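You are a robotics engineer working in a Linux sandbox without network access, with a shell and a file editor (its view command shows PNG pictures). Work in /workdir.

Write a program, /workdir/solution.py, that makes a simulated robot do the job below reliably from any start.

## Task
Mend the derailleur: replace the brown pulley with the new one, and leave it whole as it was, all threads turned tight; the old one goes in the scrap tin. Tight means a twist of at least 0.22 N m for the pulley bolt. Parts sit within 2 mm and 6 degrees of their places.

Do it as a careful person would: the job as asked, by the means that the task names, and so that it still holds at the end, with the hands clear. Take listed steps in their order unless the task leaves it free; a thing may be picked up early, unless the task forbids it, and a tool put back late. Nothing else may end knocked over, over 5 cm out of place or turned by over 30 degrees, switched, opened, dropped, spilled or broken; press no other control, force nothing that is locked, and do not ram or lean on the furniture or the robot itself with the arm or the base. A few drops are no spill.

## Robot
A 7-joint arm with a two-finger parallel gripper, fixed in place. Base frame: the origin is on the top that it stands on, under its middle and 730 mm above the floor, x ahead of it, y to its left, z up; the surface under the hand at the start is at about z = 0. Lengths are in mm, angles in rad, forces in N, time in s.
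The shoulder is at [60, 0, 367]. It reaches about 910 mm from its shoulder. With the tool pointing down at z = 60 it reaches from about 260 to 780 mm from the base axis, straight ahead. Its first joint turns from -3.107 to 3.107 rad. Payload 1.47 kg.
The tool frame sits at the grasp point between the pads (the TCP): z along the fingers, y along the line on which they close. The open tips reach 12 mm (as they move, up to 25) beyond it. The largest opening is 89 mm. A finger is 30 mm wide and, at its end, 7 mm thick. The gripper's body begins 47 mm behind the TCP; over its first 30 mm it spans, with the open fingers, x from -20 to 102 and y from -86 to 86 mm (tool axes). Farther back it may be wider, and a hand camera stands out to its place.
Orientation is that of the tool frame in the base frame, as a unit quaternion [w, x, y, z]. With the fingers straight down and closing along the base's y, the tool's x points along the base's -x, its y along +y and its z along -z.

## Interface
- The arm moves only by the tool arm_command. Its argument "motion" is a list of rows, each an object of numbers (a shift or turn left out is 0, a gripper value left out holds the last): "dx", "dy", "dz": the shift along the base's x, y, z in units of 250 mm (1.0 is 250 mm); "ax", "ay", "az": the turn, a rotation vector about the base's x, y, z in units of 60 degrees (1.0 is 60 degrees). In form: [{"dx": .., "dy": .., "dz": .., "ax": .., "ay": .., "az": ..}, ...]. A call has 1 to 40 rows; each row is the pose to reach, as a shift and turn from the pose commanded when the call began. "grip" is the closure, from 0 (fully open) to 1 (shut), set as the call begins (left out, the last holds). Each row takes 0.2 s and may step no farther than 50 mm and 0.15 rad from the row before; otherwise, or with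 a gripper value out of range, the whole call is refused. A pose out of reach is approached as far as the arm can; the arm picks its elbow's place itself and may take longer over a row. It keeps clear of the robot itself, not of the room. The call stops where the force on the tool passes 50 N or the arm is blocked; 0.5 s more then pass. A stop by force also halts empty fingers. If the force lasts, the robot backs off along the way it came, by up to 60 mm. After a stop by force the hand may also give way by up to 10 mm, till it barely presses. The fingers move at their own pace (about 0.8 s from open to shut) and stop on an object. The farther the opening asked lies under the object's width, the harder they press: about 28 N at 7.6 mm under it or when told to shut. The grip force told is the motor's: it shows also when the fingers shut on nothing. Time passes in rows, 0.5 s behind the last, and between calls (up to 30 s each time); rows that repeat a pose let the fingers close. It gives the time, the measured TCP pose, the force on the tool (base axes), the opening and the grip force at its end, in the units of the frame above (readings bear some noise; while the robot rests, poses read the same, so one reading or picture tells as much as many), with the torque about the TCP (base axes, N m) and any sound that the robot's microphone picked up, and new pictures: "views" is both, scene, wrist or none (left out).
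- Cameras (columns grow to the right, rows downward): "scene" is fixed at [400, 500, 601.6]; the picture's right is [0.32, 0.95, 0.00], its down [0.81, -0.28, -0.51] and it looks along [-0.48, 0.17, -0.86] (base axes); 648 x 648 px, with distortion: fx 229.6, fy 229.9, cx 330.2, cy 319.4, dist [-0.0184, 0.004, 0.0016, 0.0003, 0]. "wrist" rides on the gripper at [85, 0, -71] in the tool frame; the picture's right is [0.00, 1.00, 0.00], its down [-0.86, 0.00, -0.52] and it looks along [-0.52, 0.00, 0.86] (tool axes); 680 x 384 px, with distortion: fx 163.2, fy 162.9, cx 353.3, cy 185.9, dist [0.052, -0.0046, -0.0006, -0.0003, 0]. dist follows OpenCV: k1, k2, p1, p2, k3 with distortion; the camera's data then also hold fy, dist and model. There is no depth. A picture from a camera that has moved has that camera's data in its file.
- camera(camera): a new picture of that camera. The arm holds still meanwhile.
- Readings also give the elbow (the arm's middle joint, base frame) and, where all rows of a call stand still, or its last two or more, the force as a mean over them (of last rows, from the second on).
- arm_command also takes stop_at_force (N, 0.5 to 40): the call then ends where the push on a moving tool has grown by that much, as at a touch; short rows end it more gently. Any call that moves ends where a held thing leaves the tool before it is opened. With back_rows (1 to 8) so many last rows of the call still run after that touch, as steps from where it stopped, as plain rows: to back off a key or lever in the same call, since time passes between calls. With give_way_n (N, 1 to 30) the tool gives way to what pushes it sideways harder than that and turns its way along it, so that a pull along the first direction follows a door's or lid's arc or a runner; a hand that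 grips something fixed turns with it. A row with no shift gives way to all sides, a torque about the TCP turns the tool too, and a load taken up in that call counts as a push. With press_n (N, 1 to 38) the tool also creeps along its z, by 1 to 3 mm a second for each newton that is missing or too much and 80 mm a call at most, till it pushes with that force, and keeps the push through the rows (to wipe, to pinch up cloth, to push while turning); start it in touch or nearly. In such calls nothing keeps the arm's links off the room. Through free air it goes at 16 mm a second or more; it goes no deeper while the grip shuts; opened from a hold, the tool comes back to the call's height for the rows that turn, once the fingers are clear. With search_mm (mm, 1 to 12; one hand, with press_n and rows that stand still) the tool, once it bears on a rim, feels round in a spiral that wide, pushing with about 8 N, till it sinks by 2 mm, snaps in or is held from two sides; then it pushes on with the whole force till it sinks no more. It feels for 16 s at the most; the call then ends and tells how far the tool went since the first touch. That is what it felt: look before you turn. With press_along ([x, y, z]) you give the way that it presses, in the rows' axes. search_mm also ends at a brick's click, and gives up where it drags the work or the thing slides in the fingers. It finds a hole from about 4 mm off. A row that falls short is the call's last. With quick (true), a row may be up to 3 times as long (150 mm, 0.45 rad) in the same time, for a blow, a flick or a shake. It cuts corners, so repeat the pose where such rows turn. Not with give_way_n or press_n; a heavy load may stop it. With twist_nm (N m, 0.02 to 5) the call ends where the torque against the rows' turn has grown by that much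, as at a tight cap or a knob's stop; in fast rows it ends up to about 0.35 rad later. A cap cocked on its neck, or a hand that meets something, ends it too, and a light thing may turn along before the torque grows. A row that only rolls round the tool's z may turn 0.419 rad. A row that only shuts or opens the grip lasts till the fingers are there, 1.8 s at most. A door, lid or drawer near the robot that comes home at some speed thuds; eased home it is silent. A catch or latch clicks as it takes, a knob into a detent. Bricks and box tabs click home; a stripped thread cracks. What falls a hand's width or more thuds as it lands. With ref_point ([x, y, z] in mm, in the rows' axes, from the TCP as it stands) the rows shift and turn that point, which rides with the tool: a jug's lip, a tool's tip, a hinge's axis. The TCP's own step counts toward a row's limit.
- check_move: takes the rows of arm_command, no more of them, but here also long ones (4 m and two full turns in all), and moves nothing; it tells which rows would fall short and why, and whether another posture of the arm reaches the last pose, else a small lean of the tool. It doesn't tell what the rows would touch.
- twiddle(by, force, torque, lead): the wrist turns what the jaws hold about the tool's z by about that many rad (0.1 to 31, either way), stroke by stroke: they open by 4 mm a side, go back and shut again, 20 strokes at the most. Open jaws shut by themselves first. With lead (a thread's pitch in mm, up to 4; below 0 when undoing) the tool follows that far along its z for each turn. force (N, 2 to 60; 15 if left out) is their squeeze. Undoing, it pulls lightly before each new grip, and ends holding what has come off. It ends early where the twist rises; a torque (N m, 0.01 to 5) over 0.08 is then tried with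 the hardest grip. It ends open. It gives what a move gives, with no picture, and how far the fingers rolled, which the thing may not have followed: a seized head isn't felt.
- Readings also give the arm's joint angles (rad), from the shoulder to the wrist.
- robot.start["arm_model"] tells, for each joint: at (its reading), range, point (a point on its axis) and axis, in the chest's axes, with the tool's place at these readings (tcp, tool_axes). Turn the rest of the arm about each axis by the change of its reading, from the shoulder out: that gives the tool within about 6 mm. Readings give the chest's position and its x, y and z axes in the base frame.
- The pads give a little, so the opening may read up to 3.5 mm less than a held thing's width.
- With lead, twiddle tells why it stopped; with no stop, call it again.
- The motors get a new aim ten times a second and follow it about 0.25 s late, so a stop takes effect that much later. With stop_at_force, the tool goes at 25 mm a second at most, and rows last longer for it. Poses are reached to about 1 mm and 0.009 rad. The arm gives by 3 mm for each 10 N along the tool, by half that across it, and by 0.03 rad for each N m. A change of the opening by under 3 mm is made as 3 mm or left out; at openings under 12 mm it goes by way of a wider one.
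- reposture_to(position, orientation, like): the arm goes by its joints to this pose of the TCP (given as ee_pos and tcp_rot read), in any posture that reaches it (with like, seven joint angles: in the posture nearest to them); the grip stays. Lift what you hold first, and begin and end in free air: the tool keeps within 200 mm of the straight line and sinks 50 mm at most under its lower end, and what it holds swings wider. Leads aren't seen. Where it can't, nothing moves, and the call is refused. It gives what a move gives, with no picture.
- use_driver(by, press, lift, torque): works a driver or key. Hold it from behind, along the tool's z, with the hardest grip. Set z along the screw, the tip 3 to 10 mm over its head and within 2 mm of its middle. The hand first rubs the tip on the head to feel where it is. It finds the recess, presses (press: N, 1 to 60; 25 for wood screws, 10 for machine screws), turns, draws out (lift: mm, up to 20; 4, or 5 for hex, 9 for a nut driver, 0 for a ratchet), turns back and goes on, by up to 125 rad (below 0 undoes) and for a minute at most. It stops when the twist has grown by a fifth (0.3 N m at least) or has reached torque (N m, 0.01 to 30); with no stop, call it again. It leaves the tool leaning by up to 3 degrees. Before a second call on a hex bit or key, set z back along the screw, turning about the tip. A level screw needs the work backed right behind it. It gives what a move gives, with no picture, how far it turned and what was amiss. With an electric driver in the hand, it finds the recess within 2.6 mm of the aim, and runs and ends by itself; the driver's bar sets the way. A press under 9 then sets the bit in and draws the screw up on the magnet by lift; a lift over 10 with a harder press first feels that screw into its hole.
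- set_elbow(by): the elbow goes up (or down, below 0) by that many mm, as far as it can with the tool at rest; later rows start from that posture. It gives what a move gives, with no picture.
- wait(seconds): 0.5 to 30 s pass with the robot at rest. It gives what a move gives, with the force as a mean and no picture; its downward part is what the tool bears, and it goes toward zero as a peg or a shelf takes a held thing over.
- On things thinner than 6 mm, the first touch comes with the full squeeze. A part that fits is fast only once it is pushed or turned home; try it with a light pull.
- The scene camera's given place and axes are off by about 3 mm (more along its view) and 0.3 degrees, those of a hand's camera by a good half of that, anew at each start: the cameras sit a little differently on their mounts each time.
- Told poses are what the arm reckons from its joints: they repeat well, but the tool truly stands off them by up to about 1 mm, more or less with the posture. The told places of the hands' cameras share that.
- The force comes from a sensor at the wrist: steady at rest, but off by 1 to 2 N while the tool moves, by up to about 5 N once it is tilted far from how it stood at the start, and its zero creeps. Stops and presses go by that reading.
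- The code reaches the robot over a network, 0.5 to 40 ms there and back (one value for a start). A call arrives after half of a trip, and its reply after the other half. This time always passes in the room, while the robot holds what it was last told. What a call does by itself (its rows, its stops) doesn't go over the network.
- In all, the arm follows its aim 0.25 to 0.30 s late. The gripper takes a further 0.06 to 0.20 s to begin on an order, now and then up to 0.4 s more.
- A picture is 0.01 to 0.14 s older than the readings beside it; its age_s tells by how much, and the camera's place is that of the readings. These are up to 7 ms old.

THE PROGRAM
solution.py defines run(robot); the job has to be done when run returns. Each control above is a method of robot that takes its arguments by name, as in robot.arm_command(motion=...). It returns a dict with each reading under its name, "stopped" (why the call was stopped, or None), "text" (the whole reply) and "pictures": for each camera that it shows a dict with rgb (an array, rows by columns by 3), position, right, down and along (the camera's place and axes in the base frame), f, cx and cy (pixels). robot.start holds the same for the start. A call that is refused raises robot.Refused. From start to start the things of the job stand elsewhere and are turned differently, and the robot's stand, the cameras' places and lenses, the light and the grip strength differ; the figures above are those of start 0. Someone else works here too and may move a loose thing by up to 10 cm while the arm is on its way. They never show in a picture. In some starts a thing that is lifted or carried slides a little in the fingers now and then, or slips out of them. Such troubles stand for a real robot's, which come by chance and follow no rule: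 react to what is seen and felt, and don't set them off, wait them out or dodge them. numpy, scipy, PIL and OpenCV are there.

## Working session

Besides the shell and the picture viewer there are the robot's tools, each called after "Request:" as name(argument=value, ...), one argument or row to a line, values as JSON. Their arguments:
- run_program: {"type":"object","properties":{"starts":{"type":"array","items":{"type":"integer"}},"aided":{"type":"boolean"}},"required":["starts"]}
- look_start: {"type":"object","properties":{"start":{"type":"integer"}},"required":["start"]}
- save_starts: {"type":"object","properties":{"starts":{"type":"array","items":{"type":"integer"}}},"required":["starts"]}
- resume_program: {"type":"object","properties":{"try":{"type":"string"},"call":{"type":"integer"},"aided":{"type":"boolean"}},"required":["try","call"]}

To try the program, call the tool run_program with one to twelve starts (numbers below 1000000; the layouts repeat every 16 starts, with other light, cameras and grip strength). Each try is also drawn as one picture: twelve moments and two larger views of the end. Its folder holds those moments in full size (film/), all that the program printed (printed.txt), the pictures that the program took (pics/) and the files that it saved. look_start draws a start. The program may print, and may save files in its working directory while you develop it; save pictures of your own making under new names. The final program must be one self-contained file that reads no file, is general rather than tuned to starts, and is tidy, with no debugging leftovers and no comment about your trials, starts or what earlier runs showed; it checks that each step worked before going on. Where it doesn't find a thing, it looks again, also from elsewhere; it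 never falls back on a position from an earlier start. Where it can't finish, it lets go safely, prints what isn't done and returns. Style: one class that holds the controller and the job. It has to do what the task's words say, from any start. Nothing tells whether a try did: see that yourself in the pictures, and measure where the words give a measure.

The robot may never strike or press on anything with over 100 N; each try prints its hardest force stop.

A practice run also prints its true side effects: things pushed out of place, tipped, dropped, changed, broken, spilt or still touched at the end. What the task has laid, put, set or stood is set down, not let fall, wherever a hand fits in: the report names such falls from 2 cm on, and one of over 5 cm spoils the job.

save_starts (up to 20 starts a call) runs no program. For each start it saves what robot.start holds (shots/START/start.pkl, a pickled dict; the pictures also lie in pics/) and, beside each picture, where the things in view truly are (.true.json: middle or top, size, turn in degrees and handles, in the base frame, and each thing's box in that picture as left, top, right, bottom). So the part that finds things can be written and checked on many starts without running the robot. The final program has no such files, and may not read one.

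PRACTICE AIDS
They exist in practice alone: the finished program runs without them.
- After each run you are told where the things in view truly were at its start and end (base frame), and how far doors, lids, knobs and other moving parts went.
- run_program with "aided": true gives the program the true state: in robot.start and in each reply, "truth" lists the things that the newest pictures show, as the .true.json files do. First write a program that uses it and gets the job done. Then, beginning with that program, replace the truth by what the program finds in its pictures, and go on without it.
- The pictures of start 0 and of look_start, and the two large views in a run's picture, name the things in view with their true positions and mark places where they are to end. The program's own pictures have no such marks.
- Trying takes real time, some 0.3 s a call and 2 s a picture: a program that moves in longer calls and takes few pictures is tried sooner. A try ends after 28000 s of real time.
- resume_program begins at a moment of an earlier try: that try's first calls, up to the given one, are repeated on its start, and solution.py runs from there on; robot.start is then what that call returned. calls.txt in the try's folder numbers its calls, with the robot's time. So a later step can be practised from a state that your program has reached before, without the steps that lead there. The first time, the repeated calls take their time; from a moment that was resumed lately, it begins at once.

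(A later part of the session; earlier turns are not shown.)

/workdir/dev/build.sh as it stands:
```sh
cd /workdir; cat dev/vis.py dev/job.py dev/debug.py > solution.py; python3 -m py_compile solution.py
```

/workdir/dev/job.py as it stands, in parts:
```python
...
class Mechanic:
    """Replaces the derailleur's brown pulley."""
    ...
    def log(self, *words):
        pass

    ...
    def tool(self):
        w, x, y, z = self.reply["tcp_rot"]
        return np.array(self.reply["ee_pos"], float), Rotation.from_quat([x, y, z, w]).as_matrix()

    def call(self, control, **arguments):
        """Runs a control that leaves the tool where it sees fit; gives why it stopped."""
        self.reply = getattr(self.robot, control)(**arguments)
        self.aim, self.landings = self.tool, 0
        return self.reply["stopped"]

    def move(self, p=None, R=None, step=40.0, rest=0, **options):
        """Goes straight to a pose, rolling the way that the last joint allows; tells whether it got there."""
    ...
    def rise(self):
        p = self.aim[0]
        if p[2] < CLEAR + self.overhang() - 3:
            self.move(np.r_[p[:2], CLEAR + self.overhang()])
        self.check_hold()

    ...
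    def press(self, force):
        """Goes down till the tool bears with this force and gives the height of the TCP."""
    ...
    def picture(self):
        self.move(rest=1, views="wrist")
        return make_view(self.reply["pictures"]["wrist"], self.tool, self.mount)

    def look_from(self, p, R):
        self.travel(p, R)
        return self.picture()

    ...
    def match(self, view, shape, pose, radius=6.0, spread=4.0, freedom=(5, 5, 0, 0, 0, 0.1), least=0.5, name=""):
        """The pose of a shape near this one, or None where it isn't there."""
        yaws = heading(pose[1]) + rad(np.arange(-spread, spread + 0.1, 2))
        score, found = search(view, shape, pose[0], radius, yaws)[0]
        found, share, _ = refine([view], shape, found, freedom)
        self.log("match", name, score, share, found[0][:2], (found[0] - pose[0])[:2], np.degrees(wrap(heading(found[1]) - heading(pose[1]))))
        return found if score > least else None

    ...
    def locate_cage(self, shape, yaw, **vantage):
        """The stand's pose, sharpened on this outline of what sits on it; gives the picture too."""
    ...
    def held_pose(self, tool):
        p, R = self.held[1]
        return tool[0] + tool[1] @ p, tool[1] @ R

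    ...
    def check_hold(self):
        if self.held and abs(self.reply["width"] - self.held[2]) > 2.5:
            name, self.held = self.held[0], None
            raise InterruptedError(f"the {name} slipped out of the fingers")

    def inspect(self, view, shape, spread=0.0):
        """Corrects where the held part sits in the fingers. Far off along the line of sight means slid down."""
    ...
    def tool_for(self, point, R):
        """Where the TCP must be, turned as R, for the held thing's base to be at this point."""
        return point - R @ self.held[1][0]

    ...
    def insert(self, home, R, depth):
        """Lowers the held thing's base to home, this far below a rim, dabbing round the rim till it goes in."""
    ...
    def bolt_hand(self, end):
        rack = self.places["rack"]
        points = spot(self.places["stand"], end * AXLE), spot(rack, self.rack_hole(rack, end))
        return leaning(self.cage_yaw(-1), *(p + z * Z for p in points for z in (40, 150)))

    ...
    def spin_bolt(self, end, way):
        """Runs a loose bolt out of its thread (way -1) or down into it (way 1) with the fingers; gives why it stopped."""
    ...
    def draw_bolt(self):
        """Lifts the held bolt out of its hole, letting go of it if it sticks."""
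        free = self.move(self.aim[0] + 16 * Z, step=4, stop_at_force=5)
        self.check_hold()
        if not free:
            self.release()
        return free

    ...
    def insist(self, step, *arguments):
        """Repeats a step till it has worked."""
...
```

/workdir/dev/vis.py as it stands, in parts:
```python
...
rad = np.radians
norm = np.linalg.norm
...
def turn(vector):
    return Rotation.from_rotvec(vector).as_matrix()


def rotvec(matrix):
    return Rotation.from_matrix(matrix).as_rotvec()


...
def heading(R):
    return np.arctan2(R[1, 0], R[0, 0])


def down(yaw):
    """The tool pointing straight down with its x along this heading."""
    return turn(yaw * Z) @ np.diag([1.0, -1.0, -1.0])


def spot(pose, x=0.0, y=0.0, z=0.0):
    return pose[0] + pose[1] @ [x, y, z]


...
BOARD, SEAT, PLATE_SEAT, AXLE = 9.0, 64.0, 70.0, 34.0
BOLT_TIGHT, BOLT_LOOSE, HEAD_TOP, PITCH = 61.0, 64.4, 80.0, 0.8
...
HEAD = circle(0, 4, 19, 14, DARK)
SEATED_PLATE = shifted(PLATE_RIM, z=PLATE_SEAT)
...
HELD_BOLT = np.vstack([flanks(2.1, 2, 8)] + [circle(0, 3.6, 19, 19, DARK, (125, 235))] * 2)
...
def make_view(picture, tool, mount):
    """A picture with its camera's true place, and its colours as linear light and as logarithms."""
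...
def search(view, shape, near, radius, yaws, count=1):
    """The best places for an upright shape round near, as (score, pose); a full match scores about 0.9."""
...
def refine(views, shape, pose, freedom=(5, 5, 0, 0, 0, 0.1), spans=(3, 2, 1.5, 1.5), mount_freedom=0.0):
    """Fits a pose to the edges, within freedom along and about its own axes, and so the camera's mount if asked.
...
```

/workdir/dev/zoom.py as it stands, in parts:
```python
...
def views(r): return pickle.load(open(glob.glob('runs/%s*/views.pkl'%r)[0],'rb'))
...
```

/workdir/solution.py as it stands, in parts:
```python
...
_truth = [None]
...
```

```bash
cd /workdir; sed -n 325,386p dev/job.py; cat dev/debug.py; cat dev/lg.sh; cat dev/resume.py; cat dev/exp.py; cat dev/zoom.py; cat dev/sum.py; cat dev/tr.py
```

```text
        return gap

    def insert(self, home, R, depth):
        """Lowers the held thing's base to home, this far below a rim, dabbing round the rim till it goes in."""
        p, gaps = self.tool_for(home, R), []
        self.move(p + (depth + 4) * Z, R, step=12, stop_at_force=8)
        self.check_hold()
        for dab in range(1, 25):
            landed = self.tool[0] - p
            gaps.append(self.press(4) - p[2])
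            self.log("dab", self.held[0], landed[:2], self.tool[0] - p, self.reply["force"])
            if gaps[-1] < max(0.45 * depth, max(gaps) - 0.65 * depth):
                return True
            self.move(self.aim[0] + (max(depth - gaps[-1], 0) + 3.5) * Z)
            self.move(spot((p, down(2.4 * dab)), 0.55 * np.sqrt(dab % 18)) + (max(gaps[-1], depth) + 2.5) * Z, R)
        self.move(self.aim[0] + 15 * Z)
        return False

    # The key.

    def take_key(self):
        yaw = nearest(heading(self.places["key"][1]), np.pi, self.cage_yaw())
        key, first = self.locate("key", yaw - np.pi / 2, back=20)
        block = self.places.get("block")
        if not block or norm((block[0] - key[0])[:2]) > 5:
            block = self.match(first, BLOCK, (key[0] * [1, 1, 0], self.places["stand"][1]), 3.5, 44, name="block")
        if not block:
            return False
        self.places["block"] = block
        self.set_opening(40)
        second = self.look_from(key[0] + 125 * Z, down(yaw))
        if not self.match(second, HANDLE, key, 3, 2, name="key again"):
            return False
        key = refine([first, second], HANDLE, key, (5, 5, 0.5, 0, 0, 0.1))[0]
        handle = spot(key, z=81)
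        up = unit(handle - spot(block, z=28.5))
        across = unit(np.cross(up, down(nearest(heading(key[1]), np.pi, yaw))[:, 0]))
        R = np.column_stack([np.cross(across, up), across, up])
        self.log("key lean", up, handle)
        self.move(handle + 40 * up, R @ down(0))
        if not self.grasp("key", (handle - 81 * up, R), handle - 3 * up, R @ down(0), 16):
            return False
        self.move(handle + 36 * up, step=10)
        self.rise()
        return True

    def inspect_key(self, view, with_tip=True):
        """Measures how far the key has slid down in the fingers and, before a plain ground, where its tip is."""
        tip, R = self.held_pose(view["tool"])
        slides = np.arange(-8, 30, 0.5)
        ends = [silhouette(view, HANDLE_END, (tip - slide * R[:, 2], R))[0] for slide in slides]
        yellow = sample(view["log"], project(view, ends)).mean(1) @ [0, 1, -1]
        slide = slides[np.nonzero(yellow > 0.6 * yellow.max())[0][-1]]
        pose = refine([view], HANDLE_END, (tip - slide * R[:, 2], R), (0, 0, 3, 0, 0, 0), (2, 1.5))[0]
        score, seen = search(view, KEY_TIP, pose[0], 4, [heading(R)])[0]
        if with_tip and score > 0.85:
            seen = refine([view], KEY_TIP, seen, (2, 2, 0, 0, 0, 0))[0][0]
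            pose = seen, turn(np.cross(R[:, 2], unit(spot(pose, z=81) - seen))) @ R
        self.log("inspect key", score, slide)
        self.note_hold("key", pose, view["tool"], self.held[2])

    def return_key(self):


import pickle, traceback
_out = open("log.txt", "w")
_views = []
_count = [0]
_truth = [None]


def _fmt(w):
    if isinstance(w, (float, np.floating)):
        return "%.2f" % w
    if isinstance(w, (np.ndarray, list, tuple)):
        try:
            return "[" + " ".join("%.2f" % x if abs(x) < 10 else "%.1f" % x for x in np.ravel(w)) + "]"
        except Exception:
            pass
    return str(w)


def _log(self, *words):
    print("%d/%d" % (_count[0], len(_views) - 1), *map(_fmt, words), file=_out, flush=True)


Mechanic.log = _log
_make_view = make_view


def make_view(picture, tool, mount):
    _views.append(dict(pic=picture, tool=tool, mount=mount, call=_count[0], truth=_truth[0]))
    return _make_view(picture, tool, mount)


class _Spy:
    def __init__(self, robot):
        self._robot, self.start, self.Refused = robot, robot.start, robot.Refused

    def __getattr__(self, name):
        def call(**kw):
            _count[0] += 1
            r = getattr(self._robot, name)(**kw)
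            _truth[0] = r.get("truth")
            if r.get("stopped") and name not in ("use_driver", "twiddle"):
                _log(None, "   STOP", name, r["stopped"].split(";")[0][:70], r.get("ee_pos"), r.get("force"), r.get("width"))
            extra = [l for l in r["text"].split("\n") if "sound" in l or "heard" in l]
            if extra:
                _log(None, "   SOUND", *extra)
            return r
        return call


_states = []
_RESUME = None  # RESUME


def _work(self):
    first = 0
    if _RESUME:
        first, state = pickle.loads(_RESUME)
        self.__dict__.update(state)
    for k, step in enumerate(self.steps()):
        if k >= first:
            _states.append((k, _count[0], pickle.dumps((k, {a: b for a, b in self.__dict__.items() if a not in ("robot", "reply")}))))
            self.log("=== STEP", k, step[0].__name__, step[1:], "t", self.reply["t"])
            self.insist(*step)
    self.move(np.r_[self.aim[0][:2], 220])
    self.log("=== END t", self.reply["t"])


Mechanic.work = _work
_run = run


def run(robot):
    try:
        _run(_Spy(robot))
    except Exception:
        traceback.print_exc(file=_out)
        print(traceback.format_exc()[-300:])
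    _out.flush()
    pickle.dump(_views, open("views.pkl", "wb"))
    pickle.dump(_states, open("states.pkl", "wb"))
# usage: lg.sh RUN [fromstep] ; compact log
cut -c1-${W:-190} runs/$1/log.txt | awk -v s="STEP ${2:-1} " 'index($0,s){p=1} p' | grep -v "match stand\|survey\|match block\|match key\|match cage\|match rack" | awk '/inspect key/{a=$1; getline; sub(/.*hold key/,""); print a, "key", $0; next}{print}' | sed 's/the commanded pose.*//'
import sys,pickle,glob,re
d=glob.glob('/workdir/runs/%s*'%sys.argv[1])[0]
S=pickle.load(open(d+'/states.pkl','rb'))
k,call,blob=[x for x in S if x[0]==int(sys.argv[2])][0]
t=float(re.search(r'=== STEP %d .* t (\S+)'%k,open(d+'/log.txt').read())[1])
call=min((l.split() for l in open(d+'/calls.txt') if l[0].isdigit()),key=lambda w:abs(float(w[1])-t))[0]
s=open('/workdir/solution.py').read().replace('_RESUME = None','_RESUME = %r'%blob)
open('/workdir/solution.py','w').write(s); print('call',call)


def _exp(self):
    self.__dict__.update(pickle.loads(_RESUME)[1])
    for end in (1, -1):
        self.log("seat", self.seat_key(end))
        self.press(6)
        p, R = self.aim
        self.log("zero", self.reply["moment"], self.reply["force"])
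        for angle in np.arange(2, 41, 2):
            self.move(p, turn(rad(angle) * Z) @ R, rest=1)
            self.log("roll", angle, self.reply["moment"], self.reply["force"], self.reply["width"], self.reply["finger_force"])
        self.log("z", self.tool[0], self.reply["force"])
        self.press(3)
        self.log("z", self.tool[0], self.reply["force"])
        self.set_opening(19.5)
        self.log("open", self.tool[0], self.reply["force"], self.reply["width"])
        self.picture()
        self.move(self.aim[0] + 8 * end * Z)
        self.picture()
        self.set_opening(0)
        self.log("shut", self.tool[0], self.reply["force"], self.reply["width"])
        p, R = self.held[1]
        self.held = "key", (p + 8 * end * Z, R), self.held[2]
        self.picture()
        self.leave_bolt()
    self.inspect_key(self.picture())


Mechanic.work = _exp
import sys,pickle,glob; sys.path.insert(0,'dev')
import numpy as np, cv2
def views(r): return pickle.load(open(glob.glob('runs/%s*/views.pkl'%r)[0],'rb'))
def crop(v,x=353,y=200,hx=60,hy=60,s=3,tag=''):
    im=v['pic']['rgb'][max(0,y-hy):y+hy,x-hx:x+hx]; im=cv2.resize(im,None,fx=s,fy=s,interpolation=cv2.INTER_CUBIC)
    im=(255*np.clip(im/np.percentile(im,99),0,1)**.7).astype(np.uint8)[:,:,::-1].copy(); cv2.putText(im,tag,(3,14),0,.5,(0,255,255)); return im
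def tile(ims,cols,out='v/a.png'):
    ims=list(ims)
    while len(ims)%cols: ims.append(ims[0]*0)
    cv2.imwrite(out,np.vstack([np.hstack(ims[i:i+cols]) for i in range(0,len(ims),cols)]))
if __name__=='__main__':
    V=views(sys.argv[1]); idx=[int(a) for a in sys.argv[2].split(',')]
    o=[float(a) for a in sys.argv[3:]] or [353,200,60,70,3]
    tile([crop(V[i],*map(int,o[:4]),o[4],str(i)) for i in idx],min(len(idx),max(1,int(1600/(2*o[2]*o[4])))))
import sys,re,glob
for f in sorted(sum((glob.glob('runs/%s*/log.txt'%a) for a in sys.argv[1:]),[])):
    out=[];n=0;last=None
    def flush():
        global n
        if n: out.append('%s%d'%(what[0].upper(),n)); n=0
    for l in open(f):
        m=re.search(r' dab (\w+)',l)
        if m: n+=1; what=m[1]; continue
        if 'STOP' in l and n: continue
        flush()
        m=re.search(r'=== STEP (\d+)',l)
        if m: out.append('/'+m[1]+':')
        m=re.search(r'grasp key .* (\S+)$',l)
        if m: last=None; F=m[1]
        m=re.search(r'hold key \[\S+ \S+ (\S+)\]',l)
        if m:
            z=float(m[1])
            if last is None: last=z
            if abs(z-last)>2.5: out.append('k%+d'%round(z-last)); last=z
        m=re.search(r'RETRY (\w+)',l)
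        if m: out.append('R('+m[1]+')')
        m=re.search(r'SLIP the (\w+)',l)
        if m: out.append('SLIP('+m[1]+')')
        m=re.search(r' inspect \[.*\] (\S+) \[(\S+) (\S+) (\S+)\]',l)
        if m and (float(m[1])<0.6 or abs(float(m[4]))>1): out.append('insp(%s,%s)'%(m[1],m[4]))
        if ' survey ' in l and len(out)>1: out.append('survey')
        if 'Traceback' in l: out.append('CRASH')
        if 'SOUND' in l: out.append(l.split('heard:')[-1].strip())
        m=re.search(r'END t (\S+)',l)
        if m: out.append('END '+m[1])
    flush()
    s=' '.join(out); s=re.sub(r'/\d+: (?=/|END)','',s)
    print(f[5:].split('/')[0],'F'+F,s[:260])
import sys; sys.path.insert(0,'dev')
from zoom import *
V=views(sys.argv[1]); last={}
for i,v in enumerate(V):
    out=[]
    for t in v['truth'] or []:
        if 'centre' in t and any(w in t['name'] for w in sys.argv[2:]):
            s=(tuple(int(x) for x in t['centre']),int(t['yaw']),t['tilt'])
            if last.get(t['name'])!=s: out.append('%s %s %d t%d'%(t['name'],*s)); last[t['name']]=s
    if out: print(v['call'],'/',i,'; '.join(out))
```

```bash
cd /workdir; W=200 sh dev/lg.sh 025_start62 10 | head -80
```

```text
234/35 === STEP 10 bolt_to_cage [1.00] t 564.50
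239/37 match bolt 0.91 1.00 [315.6 675.9] [1.14 0.17] -0.00
244/37 grasp bolt [0.46 0.03 1.04] [0.26 -0.07 -0.26] 8.00 [-0.30 -0.40 0.10] 20.20
244/37    hold bolt [-1.44 -0.31 37.0] [0.11 -6.02 0.04]
250/38 inspect [0.92 0.90 0.79 0.54 0.42 0.32 0.21] 0.92 [0.23 0.12 0.00]
250/38    hold bolt [-1.21 -0.42 37.0] [0.11 -6.02 0.04]
253/38 dab bolt [0.08 -0.25] [-0.02 0.55 -1.10] [-0.20 -1.10 4.00]
255/38 === STEP 11 run_bolt_in [1.00] t 588.50
263/39 grasp bolt [0.16 -0.16 -0.03] [-0.14 0.04 0.67] 6.80 [0.20 -1.60 3.90] 19.70
263/39    hold bolt [0.09 -0.12 39.0] [0.36 0.02 -0.01]
264/39 twiddle 616.00 the arm was blocked (arm near the robot's body); 
271/39 feel [219.6 572.9 83.0] 77.19 [0.10 0.30 3.40]
272/39 === STEP 12 bolt_to_cage [-1.00] t 630.40
```

```bash
cd /workdir; python3 dev/zoom.py 025_start62 37,38,39 353 210 90 100 3; python3 dev/tr.py 025_start62 bolt plate | tail -12; sed -n 245,272p runs/025_start62/calls.txt | cut -c1-220
```

```text
186 / 31 pulley bolt (343, 648, 19) 82 t0; pulley bolt (316, 676, 19) 77 t0
205 / 32 pulley bolt (343, 648, 19) 82 t0; pulley bolt (316, 676, 19) 77 t0
207 / 33 pulley bolt (343, 648, 19) 82 t0; pulley bolt (316, 676, 19) 77 t0
211 / 34 pulley bolt (343, 648, 19) 82 t0; pulley bolt (316, 676, 19) 77 t0
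218 / 35 cage plate (244, 548, 102) 135 t0; pulley bolt (343, 648, 19) 82 t0; pulley bolt (316, 676, 19) 77 t0
237 / 36 cage plate (245, 549, 77) 135 t0; pulley bolt (343, 648, 19) 82 t0
239 / 37 pulley bolt (316, 676, 19) 77 t0
250 / 38 pulley bolt (343, 648, 19) 82 t0; pulley bolt (221, 573, 105) 77 t1
258 / 39 cage plate (245, 548, 77) 135 t0; pulley bolt (216, 568, 77) -52 t76
275 / 40 cage plate (207, 525, 54) 78 t38; pulley bolt (343, 648, 19) 82 t0; pulley bolt (209, 542, 68) 164 t46
277 / 41 pulley bolt (343, 648, 19) 82 t0; pulley bolt (209, 542, 68) 164 t46
279 / 42 pulley bolt (343, 648, 19) 82 t0; pulley bolt (209, 542, 68) 164 t46
245 575.8 s arm_command
246 577.1 s arm_command
247 578.4 s arm_command
248 580.0 s arm_command
249 580.7 s arm_command
250 581.6 s arm_command
251 582.8 s arm_command
252 584.5 s arm_command
253 586.3 s arm_command
254 587.0 s arm_command
255 588.5 s arm_command
256 589.4 s arm_command
257 590.3 s arm_command
258 591.2 s arm_command
259 592.5 s arm_command
260 594.0 s arm_command
261 594.9 s arm_command
262 595.9 s arm_command
263 597.8 s arm_command
264 616.0 s twiddle
265 616.9 s arm_command
266 617.7 s set_elbow
267 618.8 s arm_command
268 624.0 s arm_command
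269 626.2 s arm_command
270 627.9 s arm_command
271 629.7 s arm_command
272 630.4 s arm_command
```

View /workdir/v/a.png

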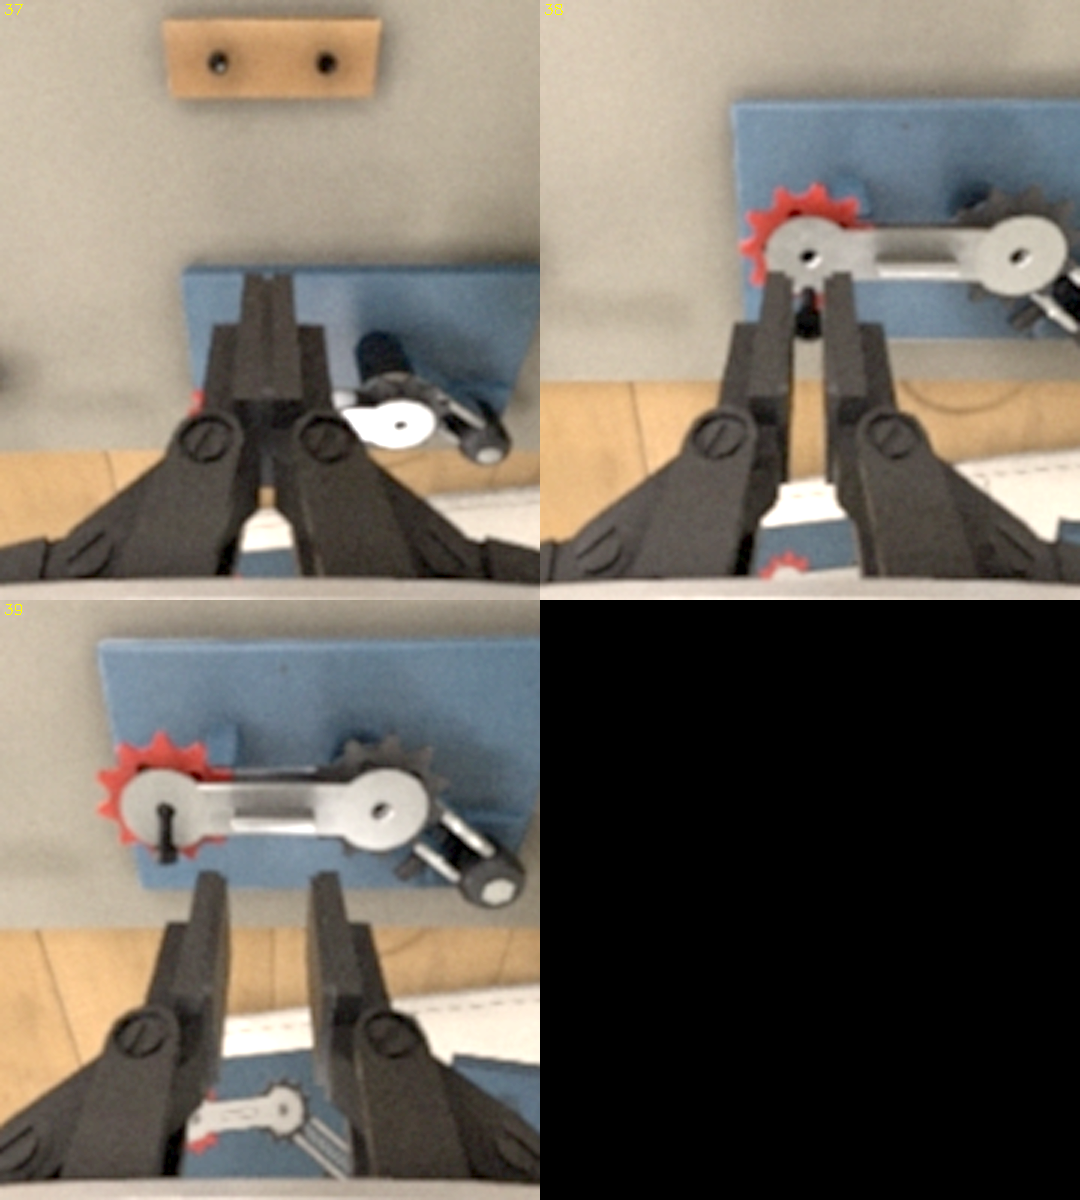

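```bash
cd /workdir; python3 dev/sum.py 025; cp dev/job.py dev/job_v4.py; cp dev/vis.py dev/vis_v4.py
cat > dev/exp.py <<'EOF'


def _bolt(self):
    return [(np.array(t["centre"]), t["tilt"]) for t in (_truth[0] or []) if "bolt" in t["name"] and "centre" in t]


def _exp(self):
    for step in [(self.prepare,), (self.loosen, 1), (self.return_key,)]:
        self.insist(*step)
    self.log("=== STEP 1 x")
    R = self.bolt_hand(1)
    self.spin_bolt(1, -1)
    self.draw_bolt()
    self.rise()
    self.call("set_elbow", by=200)
    cage, _ = self.locate_cage(SEATED_PLATE, heading(R), back=10)
    R = turn(rotvec(self.held_pose(self.tool)[1] @ turn(-heading(self.held_pose(self.tool)[1]) * Z)) * -1) @ self.tool[1]
    for mode in ("creep", "press"):
        for off in ((0, 0), (0.7, 0), (-0.7, 0), (1.3, 0), (-1.3, 0), (2, 0), (-2, 0), (0, 1.3), (0, -1.3), (3.5, 0)):
            view = self.look_from(self.tool_for(spot(cage, AXLE, 0, 75 + 20), R), R)
            self.inspect(view, HELD_BOLT)
            self.log("truth", *sum(_bolt(self), ()))
            cage = self.match(view, SEATED_PLATE, cage, 3, 2, least=0.4, name="cage again")
            p = self.tool_for(spot(cage, AXLE, 0, BOLT_LOOSE), R) + down(heading(R)) @ [*off, 0]
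            self.move(p + 13.6 * Z, R, step=12, stop_at_force=8)
            landed, f0 = self.tool[0] - p, self.reply["force"]
            if mode == "creep":
                self.move(p - 1.5 * Z, R, step=0.6, stop_at_force=2.5)
            else:
                self.press(4)
            self.log("TRY", mode, off, landed @ down(heading(R)), (self.tool[0] - p) @ down(heading(R)), f0, self.reply["force"], self.reply["width"])
            self.picture()
            self.log("truth", *sum(_bolt(self), ()))
            self.move(self.aim[0] + 16 * Z, step=4)
            self.check_hold()


Mechanic.work = _exp
EOF
sh dev/build.sh; cat dev/exp.py >> solution.py
```

```text
025_start59 F27.90 /3: K1 /4: B1 /5: B1 /8: N1 /9: R(pick_plate) survey P1 /10: B1 /12: B1 /15: k+9 R(tighten) /16: K1 END 1115.70
025_start60 F28.00 /1: R(loosen) /3: K1 /4: B1 /5: B1 /8: N3 /9: P1 /10: B1 /12: B1 /16: K1 END 1173.90
025_start61 F28.00 /3: K1 /4: B2 /5: B2 /8: N1 /9: P1 /10: B1 /12: B1 /14: k+6 R(tighten) k+3 /16: K1 END 1062.40
025_start62 F20.20 /3: K1 /4: B1 /5: B1 /8: N1 /9: P1 /10: B1 /12:
025_start63 F20.20 /3: K1 /4: B1 /5: B1 /8: N1 /9: insp(0.56,0.00) P1 /10: B1 /12: B1 /16: K1 END 1012.30
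025_start64 F28.30 /3: K1 /4: B1 /5: B1 /8: N1 /9: P1 /10: B1 /12: B1 /14: R(tighten) /16: K1 END 1112.50
025_start65 F27.80 /1: k+6 /2: k+6 /3: K1 /4: B1 /5: R(bolt_to_rack) insp(0.93,-3.43) B1 /8: N1 /9: P1 /10: B1 /12: B1 /16: K3 END 1121.50
025_start66 F27.90 /3: K1 /4: B1 /5: B1 /8: N1 /9: P1 /10: B1 /12: B1 /14: R(tighten) R(tighten) /16: K1 END 1154.50
025_start67 F28.50 /3: K1 /4: B1 /5: B1 /8: N1 /9: P1 /10: B5 /12: B1 /15: R(tighten) /16: k+4 K1 END 1079.50
025_start68 F27.40 /3: K1 /4: B1 /5: B1 /8: N1 /9: R(pick_plate) survey survey P2 /10: B1 /12: B1 /14: R(tighten) /16: K1 END 1092.10
025_start70 F22.30 /3: K1 /4: B1 /5: B1 /8: N1 /9: P1 /10: B1 /12: B1 /16: K1 END 1045.80
```

Request:
run_program(
  starts=[62],
  aided=true,
)

```text
start 62: the program ran to its end; ended at 295 s after 117 calls; force stops 0; side effects: none; picture: runs/026_start62/film.png
truly, at the start (base frame, mm): black pulley middle [268.0, 524.0, 68.0], turned 135.0 degrees; new pulley middle [194.0, 739.0, 23.0], turned 135.0 degrees; cage plate middle [244.0, 548.0, 77.0], turned 135.0 degrees; pulley bolt middle [268.0, 524.0, 70.0], turned 135.0 degrees; pulley bolt middle [220.0, 572.0, 70.0], turned 135.0 degrees; brown pulley middle [220.0, 572.0, 68.0], turned 135.0 degrees; scrap tin top [456.0, 449.0, 13.0], turned 135.0 degrees; derailleur leaflet middle [155.0, 269.0, 133.0], turned 145.0 degrees; scrap tin middle [456.0, 449.0, 21.0], turned 135.0 degrees
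truly, at the end (base frame, mm): black pulley middle [264.0, 524.0, 68.0], turned 137.0 degrees; new pulley middle [194.0, 739.0, 23.0], turned 135.0 degrees; cage plate middle [239.0, 548.0, 77.0], turned 137.0 degrees; pulley bolt middle [264.0, 524.0, 70.0], turned 137.0 degrees; pulley bolt middle [215.0, 571.0, 74.0], turned 74.0 degrees; brown pulley middle [214.0, 571.0, 68.0], turned 139.0 degrees; scrap tin top [456.0, 449.0, 13.0], turned 135.0 degrees; clamped derailleur middle [246.0, 517.0, 38.0], turned 137.0 degrees; repair board middle [272.0, 576.0, 22.0], turned 135.0 degrees; tee handle hex key middle [80.0, 668.0, 58.0], turned 135.0 degrees; scrap tin middle [456.0, 449.0, 21.0], turned 135.0 degrees; derailleur leaflet middle [155.0, 269.0, 133.0], turned 145.0 degrees
400, in travel
    self.rise()
    ~~~~~~~~~^^
  File "solution.py", line 396, in rise
    self.check_hold()
    ~~~~~~~~~~~~~~~^^
  File "solution.py", line 564, in check_hold
    raise InterruptedError(f"the {name} slipped out of the fingers")
InterruptedError: the bolt slipped out of the fingers
```

```bash
cd /workdir; W=200 sh dev/lg.sh 026_start62 1 | grep -v "inspect\|hold" | head -70
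```

```text
62/11 === STEP 1 x
69/12 grasp bolt [-0.38 0.53 0.27] [0.12 0.03 0.07] 8.00 [1.30 -1.70 0.10] 20.20
70/12 twiddle 173.10  36.40 [0.12 -0.37 38.9] 14.40 -14.00
72/12 twiddle 224.30 it has come off its thread and is still held 36.70 [-0.08 -0.77 43.7] 8.00 -13.27
80/14 truth [268.0 524.0 70.0] 0 [221.0 572.0 105.0] 0
82/14    STOP arm_command stopped in row 26: the force on the tool changed by as much as was ask [220.3 572.2 101.9] [-0.80 1.30 -0.60] 8.00
82/14 TRY creep [0.00 0.00] [0.23 -0.17 -13.7] [0.02 -0.52 0.89] [-0.30 0.00 -0.10] [-0.80 1.30 -0.60] 8.00
83/15 truth [268.0 524.0 70.0] 0 [220.0 572.0 74.0] 0
88/16 truth [268.0 524.0 70.0] 0 [220.0 572.0 106.0] 1
90/16    STOP arm_command stopped in row 26: the force on the tool changed by as much as was ask [220.0 572.0 101.5] [-0.70 0.10 0.40] 8.00
90/16 TRY creep [0.70 0.00] [0.00 0.43 -13.5] [-0.14 0.01 1.29] [-0.10 -0.10 0.00] [-0.70 0.10 0.40] 8.00
91/17 truth [268.0 524.0 70.0] 0 [219.0 572.0 74.0] 0
96/18 truth [267.0 524.0 70.0] 0 [219.0 571.0 106.0] 0
98/18    STOP arm_command stopped in row 26: the force on the tool changed by as much as was ask [219.8 572.2 102.0] [-1.00 -0.50 -0.50] 8.00
98/18 TRY creep [-0.70 0.00] [-0.11 -0.32 -13.7] [0.03 -0.18 0.79] [-0.20 0.20 -0.10] [-1.00 -0.50 -0.50] 8.00
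99/19 truth [267.0 524.0 70.0] 0 [219.0 572.0 74.0] 0
104/20 truth [267.0 524.0 70.0] 0 [220.0 572.0 106.0] 0
106/20    STOP arm_command stopped in row 14: the force on the tool changed by as much as was ask [220.4 573.5 109.9] [-0.40 -0.30 0.50] 8.00
106/20 TRY creep [1.30 0.00] [-0.42 -0.50 -13.4] [0.08 -0.01 -7.11] [-0.10 0.00 0.10] [-0.40 -0.30 0.50] 8.00
107/21 truth [267.0 524.0 70.0] 0 [220.0 573.0 82.0] 1
112/22 truth [267.0 524.0 70.0] 0 [218.0 573.0 105.0] 1
114/22    STOP arm_command stopped in row 26: the force on the tool changed by as much as was ask [218.6 571.7 101.9] [0.00 0.60 0.10] 8.00
114/22 TRY creep [-1.30 0.00] [0.02 -0.18 -13.8] [0.02 -0.18 0.89] [-0.10 -0.30 0.20] [0.00 0.60 0.10] 8.00
115/23 truth [267.0 524.0 70.0] 0 [218.0 571.0 74.0] 0
117/23    STOP arm_command stopped in row 2: the held thing left the tool [219.3 573.2 159.4] [-0.10 0.20 0.40] 0.00
Traceback (most recent call last):
  File "solution.py", line 1066, in run
    _run(_Spy(robot))
    ~~~~^^^^^^^^^^^^^
  File "solution.py", line 987, in run
    mechanic.work()
    ~~~~~~~~~~~~~^^
  File "solution.py", line 1092, in _exp
    view = self.look_from(self.tool_for(spot(cage, AXLE, 0, 75 + 20), R), R)
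  File "solution.py", line 429, in look_from
    self.travel(p, R)
    ~~~~~~~~~~~^^^^^^
  File "solution.py", line 400, in travel
    self.rise()
    ~~~~~~~~~^^
  File "solution.py", line 396, in rise
    raise InterruptedError(f"the {name} slipped out of the fingers")
InterruptedError: the bolt slipped out of the fingers
```

```bash
cd /workdir; for s in 59 60 61 63 64 65 66 67 68 70; do echo "== $s"; grep -h "STEP \(9\|10\|11\|12\|13\|14\|15\|16\) " runs/025_start$s/log.txt | awk '{printf "%s:%s ", $4,$1}'; echo; python3 - <<EOF
import sys; sys.path.insert(0,'dev')
from zoom import *
V=views('025_start$s'); last={}; out=[]
for i,v in enumerate(V):
    for t in v['truth'] or []:
        if 'centre' in t and t['name'] in ('new pulley','black pulley') and 60<t['centre'][2]<70:
            s=int(t['yaw'])
            if last.get(t['name'])!=s: out.append('%d:%s%d'%(i,t['name'][0],s)); last[t['name']]=s
print('   ',' '.join(out))
EOF
done
```

```text
== 59
9:203/31 10:252/40 11:272/43 12:292/44 13:312/47 14:332/48 15:363/52 16:393/56 
    0:b135 16:b134 19:b132 32:b133 32:n135 41:b132 44:b133 44:n134 45:b134 45:n136 48:b133 48:n135 49:b135
== 60
9:219/33 10:251/37 11:272/40 12:292/41 13:312/44 14:332/45 15:360/49 16:379/51 
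    0:b135 21:b133 25:b132 29:b133 34:n133 41:b132 41:n138 42:b136 42:n142 45:b134 45:n141 46:b144 46:n142
== 61
9:209/31 10:241/35 11:261/38 12:281/39 13:302/42 14:322/43 15:365/49 16:385/51 
    0:b135 19:b132 32:n132 39:b134 39:n135 43:b133
== 63
9:202/31 10:234/35 11:255/38 12:274/39 13:294/42 14:314/43 15:345/47 16:366/49 
    0:b135 19:b132 32:n135 39:b134 39:n138 40:b135 40:n139 43:n138
== 64
9:203/31 10:235/35 11:256/38 12:276/39 13:297/42 14:317/43 15:358/49 16:376/51 
    0:b135 16:b136 19:b134 32:b135 32:n135 40:b136 40:n137 43:b135 43:n136 44:b136
== 65
9:212/33 10:244/37 11:265/40 12:285/41 13:306/44 14:326/45 15:357/49 16:377/51 
    0:b135 17:b134 22:b132 34:n135 41:b133 45:b134 45:n134 46:n135 50:n134
== 66
9:201/31 10:233/35 11:254/38 12:274/39 13:294/42 14:314/43 15:365/51 16:384/53 
    0:b135 16:b134 19:b132 32:b133 32:n135 39:b135 39:n138 43:b134 43:n136 44:b135 48:n135
== 67
9:202/31 10:234/35 11:267/38 12:286/39 13:307/42 14:326/43 15:357/47 16:384/51 
    0:b135 16:b136 19:b133 32:b132 32:n135 36:b133 36:n136 39:b136 39:n137 40:b135 40:n139 43:b131 44:b133 44:n141 50:b135
== 68
9:202/31 10:260/42 11:280/45 12:299/46 13:319/49 14:339/50 15:379/56 16:398/58 
    0:b135 16:b134 19:b132 32:n135 43:b133 46:b134 46:n138 47:b133 47:n139 50:n138 51:b132
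== 70
9:202/31 10:234/35 11:255/38 12:275/39 13:296/42 14:316/43 15:347/47 16:367/49 
    0:b135 19:b132 23:b133 32:n135 36:b132 39:b135 39:n136 40:b134 40:n141 44:n144
```

```bash
cd /workdir; ls runs | tr '\n' ' ' | cut -c1-1800; echo; grep -l "SLIP\|left the tool" runs/*/log.txt; for r in 016_start37 020_start55; do echo == $r; grep -n "STEP\|SLIP\|left the tool\|hold key\|SOUND" runs/$r/log.txt | cut -c1-170 | head -24; done
```

```text
002_start6 003_start6 004_start6 005_start6 006_start6 007_start6 008_start6 009_start6 010_start6 011_start6 012_start6 013_start6 014_start16 014_start17 014_start18 014_start20 014_start21 014_start23 014_start24 014_start25 014_start26 014_start28 014_start29 014_start31 015_start2 016_start32 016_start33 016_start35 016_start36 016_start37 016_start38 016_start39 016_start40 016_start41 016_start42 016_start45 017_start32 017_start35 017_start36 017_start38 017_start39 017_start41 017_start43 017_start44 017_start46 017_start47 017_start48 017_start49 018_start44 019_start44 020_start37 020_start39 020_start44 020_start50 020_start51 020_start52 020_start53 020_start54 020_start55 020_start56 020_start57 020_start58 021_start58 022_start58 023_start58 024_start44 024_start53 024_start55 025_start59 025_start60 025_start61 025_start62 025_start63 025_start64 025_start65 025_start66 025_start67 025_start68 025_start70 026_start62 

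runs/015_start2/log.txt
runs/016_start37/log.txt
runs/020_start53/log.txt
runs/020_start55/log.txt
runs/026_start62/log.txt
== 016_start37
1:0/-1 === STEP 0 prepare [] t 0.00
10:18/5 === STEP 1 work_bolt [1.00 -1.00] t 30.60
16:26/7    hold key [0.11 0.01 83.6] [-0.32 0.15 0.12]
17:29/7    STOP arm_command stopped in row 12: the held thing left the tool; the commanded pose is now the measured one [194.5 497.5 196.1] [-0.20 0.10 0.10] 0.00
18:29/7    SOUND heard: thud
19:29/7 SLIP the key slipped out of the fingers [194.5 497.5 196.1]
== 020_start55
1:0/-1 === STEP 0 prepare [] t 0.00
10:18/5 === STEP 1 loosen [1.00] t 33.40
16:26/7    hold key [-0.39 -0.66 77.8] [0.14 -0.11 -0.09]
20:30/8    hold key [-0.77 -0.83 90.3] [0.24 -0.37 -0.09]
22:34/9    hold key [-0.77 -0.83 89.5] [0.24 -0.37 -0.09]
27:40/9 === STEP 2 loosen [-1.00] t 91.40
31:42/10    hold key [-0.55 -0.88 100.2] [0.25 -0.17 -0.09]
33:46/11    hold key [-0.55 -0.89 100.4] [0.25 -0.17 -0.09]
40:53/12    hold key [0.28 -0.37 105.5] [-0.13 0.44 -0.09]
42:57/13    hold key [0.34 -0.35 112.7] [-0.13 0.44 -0.09]
63:116/13    STOP arm_command stopped in row 1: the held thing left the tool [151.4 600.8 167.3] [0.10 -0.50 -0.30] 0.00
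65:117/13 SLIP the key slipped out of the fingers [151.2 600.3 224.8]
```

```bash
cd /workdir; for r in 015_start2 020_start53; do echo == $r; grep -n "STEP\|SLIP\|left the tool\|hold key\|SOUND" runs/$r/log.txt | cut -c1-150 | tail -12; done; grep -l "left the tool\|slipped" runs/*/printed.txt runs/*/calls.txt; ls runs/014_start16; grep -L "END t" runs/01[4-9]*/log.txt runs/02*/log.txt | wc -l;  ls runs/01[4-9]*/log.txt runs/02*/log.txt | wc -l
```

```text
== 015_start2
46:72/12 drive 0.00 the held thing left the tool; the commanded pose is now the measured one [212.8 564.6 191.8] turned: 0.0
== 020_start53
53:65/15    hold key [-0.78 0.33 88.6] [-0.25 -0.48 0.23]
77:127/16    hold key [-1.21 -0.25 88.3] [0.17 -0.79 0.23]
79:130/17    hold key [-1.21 -0.25 88.2] [0.17 -0.79 0.23]
103:192/18    hold key [-1.28 -0.17 88.1] [0.10 -0.84 0.23]
105:195/19    hold key [-1.28 -0.17 88.2] [0.10 -0.84 0.23]
129:257/20    hold key [-1.38 -0.05 87.7] [0.03 -0.91 0.23]
131:260/21    hold key [-1.40 -0.05 88.7] [0.03 -0.91 0.23]
155:322/22    hold key [-2.19 -0.10 89.2] [0.06 -1.47 0.23]
157:325/23    hold key [-2.17 -0.10 88.3] [0.06 -1.47 0.23]
181:387/24    hold key [-1.98 -0.32 88.1] [0.21 -1.34 0.23]
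183:390/25    hold key [-1.98 -0.32 87.8] [0.21 -1.34 0.23]
204:449/25    STOP arm_command stopped in row 1: the held thing left the tool [152.2 529.4 147.9] [-1.00 0.60 0.00] 0.00
runs/015_start2/printed.txt
runs/016_start37/printed.txt
runs/020_start55/printed.txt
runs/026_start62/printed.txt
calls.txt
film
film.png
pics
printed.txt
shots.pkl
solution.py
41
56
```

```bash
cd /workdir; python3 - <<'EOF'
import re,glob,collections
W=collections.defaultdict(list)
for f in glob.glob('runs/02[2-5]*/log.txt'):
    for l in open(f):
        m=re.search(r'grasp (\w+)(?: pulley)? \[.*?\] \[(.*?)\] (\S+) \[(.*?)\]',l)
        if m: W[m[1]].append((float(m[3]),*map(float,m[4].split())))
import numpy as np
for k,v in W.items():
    v=np.array(v); print(k,len(v),np.percentile(v[:,0],[0,2,10,50,90,100]),'Fxy',np.percentile(np.hypot(v[:,1],v[:,2]),[50,90,100]).round(1),'Fz',np.percentile(v[:,3],[0,50,98,100]))
EOF
grep -h " twiddle " runs/025*/log.txt | sed 's/^[^ ]* twiddle [0-9.]* //; s/ [0-9.]* \[.*//' | sort | uniq -c; grep -h " feel " runs/025*/log.txt | awk '{print $5, $6}' | sed 's/]//' | python3 -c "
import sys,collections,numpy as np
d=collections.defaultdict(list)
for l in sys.stdin:
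    a,b=map(float,l.split()); d[a].append(b)
for k,v in d.items(): print(k,len(v),np.percentile(v,[0,10,50,90,100]))"
python3 - <<'EOF'
import sys; sys.path.insert(0,'/workdir/dev')
import os; os.chdir('/workdir')
from zoom import *
from vis import *
import re
for d in sorted(glob.glob('runs/025*')):
    V=views(d[5:]); L=open(d+'/log.txt').read().split('\n'); out=[]
    for k,l in enumerate(L):
        m=re.search(r'STEP (4|5|11|13) ',l)
        if not m: continue
        end=1 if m[1] in('4','11') else -1
        for l2 in L[k:k+8]:
            m2=re.search(r'/(\d+) match cage (\S+) \S+ \[(\S+) (\S+)\]',l2)
            if m2: break
        if not m2: continue
        v=V[int(m2[1])]; view=make_view(v['pic'],v['tool'],v['mount'])
        pose=search(view,SEATED_PLATE,np.array([float(m2[3]),float(m2[4]),0]),2,rad(np.arange(129,141,1)))[0][1]
        pose=refine([view],SEATED_PLATE,pose)[0]
        b=spot(pose,end*AXLE,0,BOLT_LOOSE if int(m[1])>10 else BOLT_TIGHT)
        s,h=search(view,HEAD,b,2,[0])[0]; h,share,_=refine([view],HEAD,h,(1,1,0,0,0,0))
        out.append('%s:%.2f/%.2f(%.1f)'%(m[1],s,share,norm(h[0]-b)))
    print(d[9:],*out)
EOF
```

```text
key 29 [15.5 15.5 15.5 15.6 15.7 16. ] Fxy [0.6 1.1 1.8] Fz [-0.8    0.1    0.744  0.8  ]
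bolt 88 [6.8 7.1 7.9 8.1 8.4 8.6] Fxy [1.1 2.7 3.4] Fz [-0.9    0.2    2.456  3.9  ]
plate 30 [3.8 3.8 3.8 4.  4.1 4.1] Fxy [0.5 0.9 1.2] Fz [-0.4    0.2    0.584  0.7  ]
old 15 [44.6   44.628 44.74  44.8   45.12  45.2  ] Fxy [0.6 1.8 2.9] Fz [-0.2  0.3  0.7  0.7]
new 15 [45.1   45.128 45.2   45.2   45.56  45.6  ] Fxy [0.4 1.3 2.3] Fz [-0.3    0.4    2.672  2.7  ]
     63 
     22 it has come off its thread and is still held
      1 the arm was blocked (arm near the robot's body); the commanded pose is now the measured one
72.0 22 [70.69 71.89 72.29 72.58 73.19]
75.0 22 [73.39 74.4  74.69 75.19 75.49]
83.0 21 [77.19 79.79 80.29 80.69 80.89]
start59 4:0.99/1.00(0.2) 5:0.98/1.00(0.6) 11:0.96/0.75(0.2) 13:0.95/0.75(0.8)
start60 4:0.98/1.00(0.1) 5:0.98/1.00(0.6) 11:0.97/1.00(1.1) 13:0.96/0.80(0.8)
start61 4:0.99/1.00(0.2) 5:0.98/1.00(0.6) 11:0.94/0.85(0.7) 13:0.96/0.90(0.4)
start62 4:0.97/1.00(0.1) 5:0.97/1.00(0.7) 11:0.58/0.45(1.0)
start63 4:0.96/1.00(0.1) 5:0.96/1.00(0.5) 11:0.92/0.80(0.8) 13:0.91/0.85(0.9)
start64 4:0.98/1.00(0.1) 5:0.98/1.00(0.5) 11:0.95/0.75(0.3) 13:0.95/0.75(0.5)
start65 4:0.98/1.00(0.1) 5:0.98/1.00(0.6) 11:0.96/0.80(0.5) 13:0.95/0.80(0.7)
start66 4:0.98/1.00(0.2) 5:0.98/1.00(0.4) 11:0.95/0.65(0.6) 13:0.96/0.80(0.7)
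start67 4:0.98/1.00(0.2) 5:0.98/1.00(0.2) 11:0.95/0.75(0.3) 13:0.96/0.80(0.2)
start68 4:0.98/1.00(0.1) 5:0.98/1.00(0.6) 11:0.96/0.80(0.5) 13:0.96/0.80(0.8)
start70 4:0.98/1.00(0.2) 5:0.97/1.00(0.4) 11:0.94/1.00(0.7) 13:0.94/0.75(0.8)
```

```bash
cd /workdir; python3 - <<'EOF'
s=open('dev/exp.py').read()
s=s.replace('((0, 0), (0.7, 0), (-0.7, 0), (1.3, 0), (-1.3, 0), (2, 0), (-2, 0), (0, 1.3), (0, -1.3), (3.5, 0))','((2, 0), (-2, 0), (0, 2), (3.5, 0), (-3.5, 0))')
open('dev/exp.py','w').write(s)
EOF
sh dev/build.sh; cat dev/exp.py >> solution.py
```

```text
(no output)
```

Request:
run_program(
  starts=[62],
  aided=true,
)

```text
start 62: the program ran to its end; ended at 327 s after 156 calls; force stops 0; side effects: wm bolt1 is still touched; picture: runs/027_start62/film.png
truly, at the start (base frame, mm): black pulley middle [268.0, 524.0, 68.0], turned 135.0 degrees; new pulley middle [194.0, 739.0, 23.0], turned 135.0 degrees; cage plate middle [244.0, 548.0, 77.0], turned 135.0 degrees; pulley bolt middle [268.0, 524.0, 70.0], turned 135.0 degrees; pulley bolt middle [220.0, 572.0, 70.0], turned 135.0 degrees; brown pulley middle [220.0, 572.0, 68.0], turned 135.0 degrees; scrap tin top [456.0, 449.0, 13.0], turned 135.0 degrees; derailleur leaflet middle [155.0, 269.0, 133.0], turned 145.0 degrees; scrap tin middle [456.0, 449.0, 21.0], turned 135.0 degrees
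truly, at the end (base frame, mm): black pulley middle [267.0, 524.0, 68.0], turned 136.0 degrees; new pulley middle [194.0, 739.0, 23.0], turned 135.0 degrees; cage plate middle [242.0, 548.0, 77.0], turned 136.0 degrees; pulley bolt middle [267.0, 524.0, 70.0], turned 136.0 degrees; pulley bolt middle [216.0, 569.0, 97.0], turned 76.0 degrees; brown pulley middle [218.0, 571.0, 68.0], turned 136.0 degrees; scrap tin top [456.0, 449.0, 13.0], turned 135.0 degrees; clamped derailleur middle [248.0, 518.0, 38.0], turned 136.0 degrees; repair board middle [272.0, 576.0, 22.0], turned 135.0 degrees; tee handle hex key middle [80.0, 668.0, 58.0], turned 135.0 degrees; scrap tin middle [456.0, 449.0, 21.0], turned 135.0 degrees; derailleur leaflet middle [155.0, 269.0, 133.0], turned 145.0 degrees
Done.
```

```bash
cd /workdir; W=170 sh dev/lg.sh 027_start62 1 | grep "TRY\|truth\|Error" | sed 's/\[26[0-9].0 52[0-9].0 70.0\] 0//'
```

```text
79/14 truth  [220.0 572.0 105.0] 0
81/14 TRY creep [2.00 0.00] [-0.21 0.14 -14.0] [0.08 -0.28 -7.21] [-0.30 0.00 0.00] [-0.30 0.00 0.00] 8.00
82/15 truth  [221.0 574.0 81.0] 0
87/16 truth  [220.0 572.0 105.0] 0
89/16 TRY creep [-2.00 0.00] [-0.03 0.55 -13.9] [0.04 -0.08 -9.91] [-0.10 0.10 0.00] [-0.10 0.00 0.50] 8.00
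90/17 truth  [219.0 571.0 84.0] 0
95/18 truth  [220.0 572.0 105.0] 0
97/18 TRY creep [0.00 2.00] [-0.23 -0.29 -13.5] [-0.09 0.14 -9.91] [-0.30 0.00 0.10] [-0.30 0.20 0.60] 8.00
98/19 truth  [222.0 571.0 84.0] 0
103/20 truth  [221.0 572.0 104.0] 0
105/20 TRY creep [3.50 0.00] [0.51 0.15 -13.9] [0.37 -0.14 -9.91] [-0.10 0.00 0.10] [-0.10 0.00 0.50] 8.00
106/21 truth  [223.0 575.0 84.0] 0
111/22 truth  [220.0 573.0 104.0] 0
113/22 TRY creep [-3.50 0.00] [-0.32 -0.27 -13.3] [-0.39 -0.34 -10.0] [0.10 0.10 -0.10] [-0.30 -0.20 0.30] 8.00
114/23 truth  [217.0 570.0 84.0] 0
119/24 truth  [220.0 572.0 105.0] 0
121/24 TRY press [2.00 0.00] [-0.56 -0.02 -13.3] [-0.07 -0.23 -7.41] [-0.10 -0.30 0.00] [-0.80 -2.30 4.00] 8.00
122/25 truth  [221.0 574.0 81.0] 0
127/26 truth  [220.0 572.0 104.0] 1
130/26 TRY press [-2.00 0.00] [0.46 0.41 -12.1] [0.32 -0.30 0.19] [-0.10 0.00 0.10] [0.30 -0.40 3.20] 8.00
131/27 truth  [220.0 572.0 74.0] 0
136/28 truth  [221.0 573.0 104.0] 1
138/28 TRY press [0.00 2.00] [-0.29 -0.04 -13.0] [0.63 -0.25 -9.61] [-0.20 0.00 -0.10] [-0.10 -0.40 3.30] 8.00
139/29 truth  [221.0 572.0 84.0] 0
144/30 truth  [219.0 572.0 104.0] 0
146/30 TRY press [3.50 0.00] [0.31 -0.13 -13.6] [0.81 -0.35 -9.31] [-0.20 0.00 -0.10] [-0.40 -0.70 4.50] 8.00
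147/31 truth  [221.0 575.0 84.0] 0
152/32 truth  [218.0 571.0 104.0] 0
154/32 TRY press [-3.50 0.00] [0.33 0.54 -13.0] [0.55 0.19 -9.41] [-0.20 0.20 -0.20] [-0.50 -1.50 5.20] 8.00
155/33 truth  [217.0 570.0 84.0] 0
```

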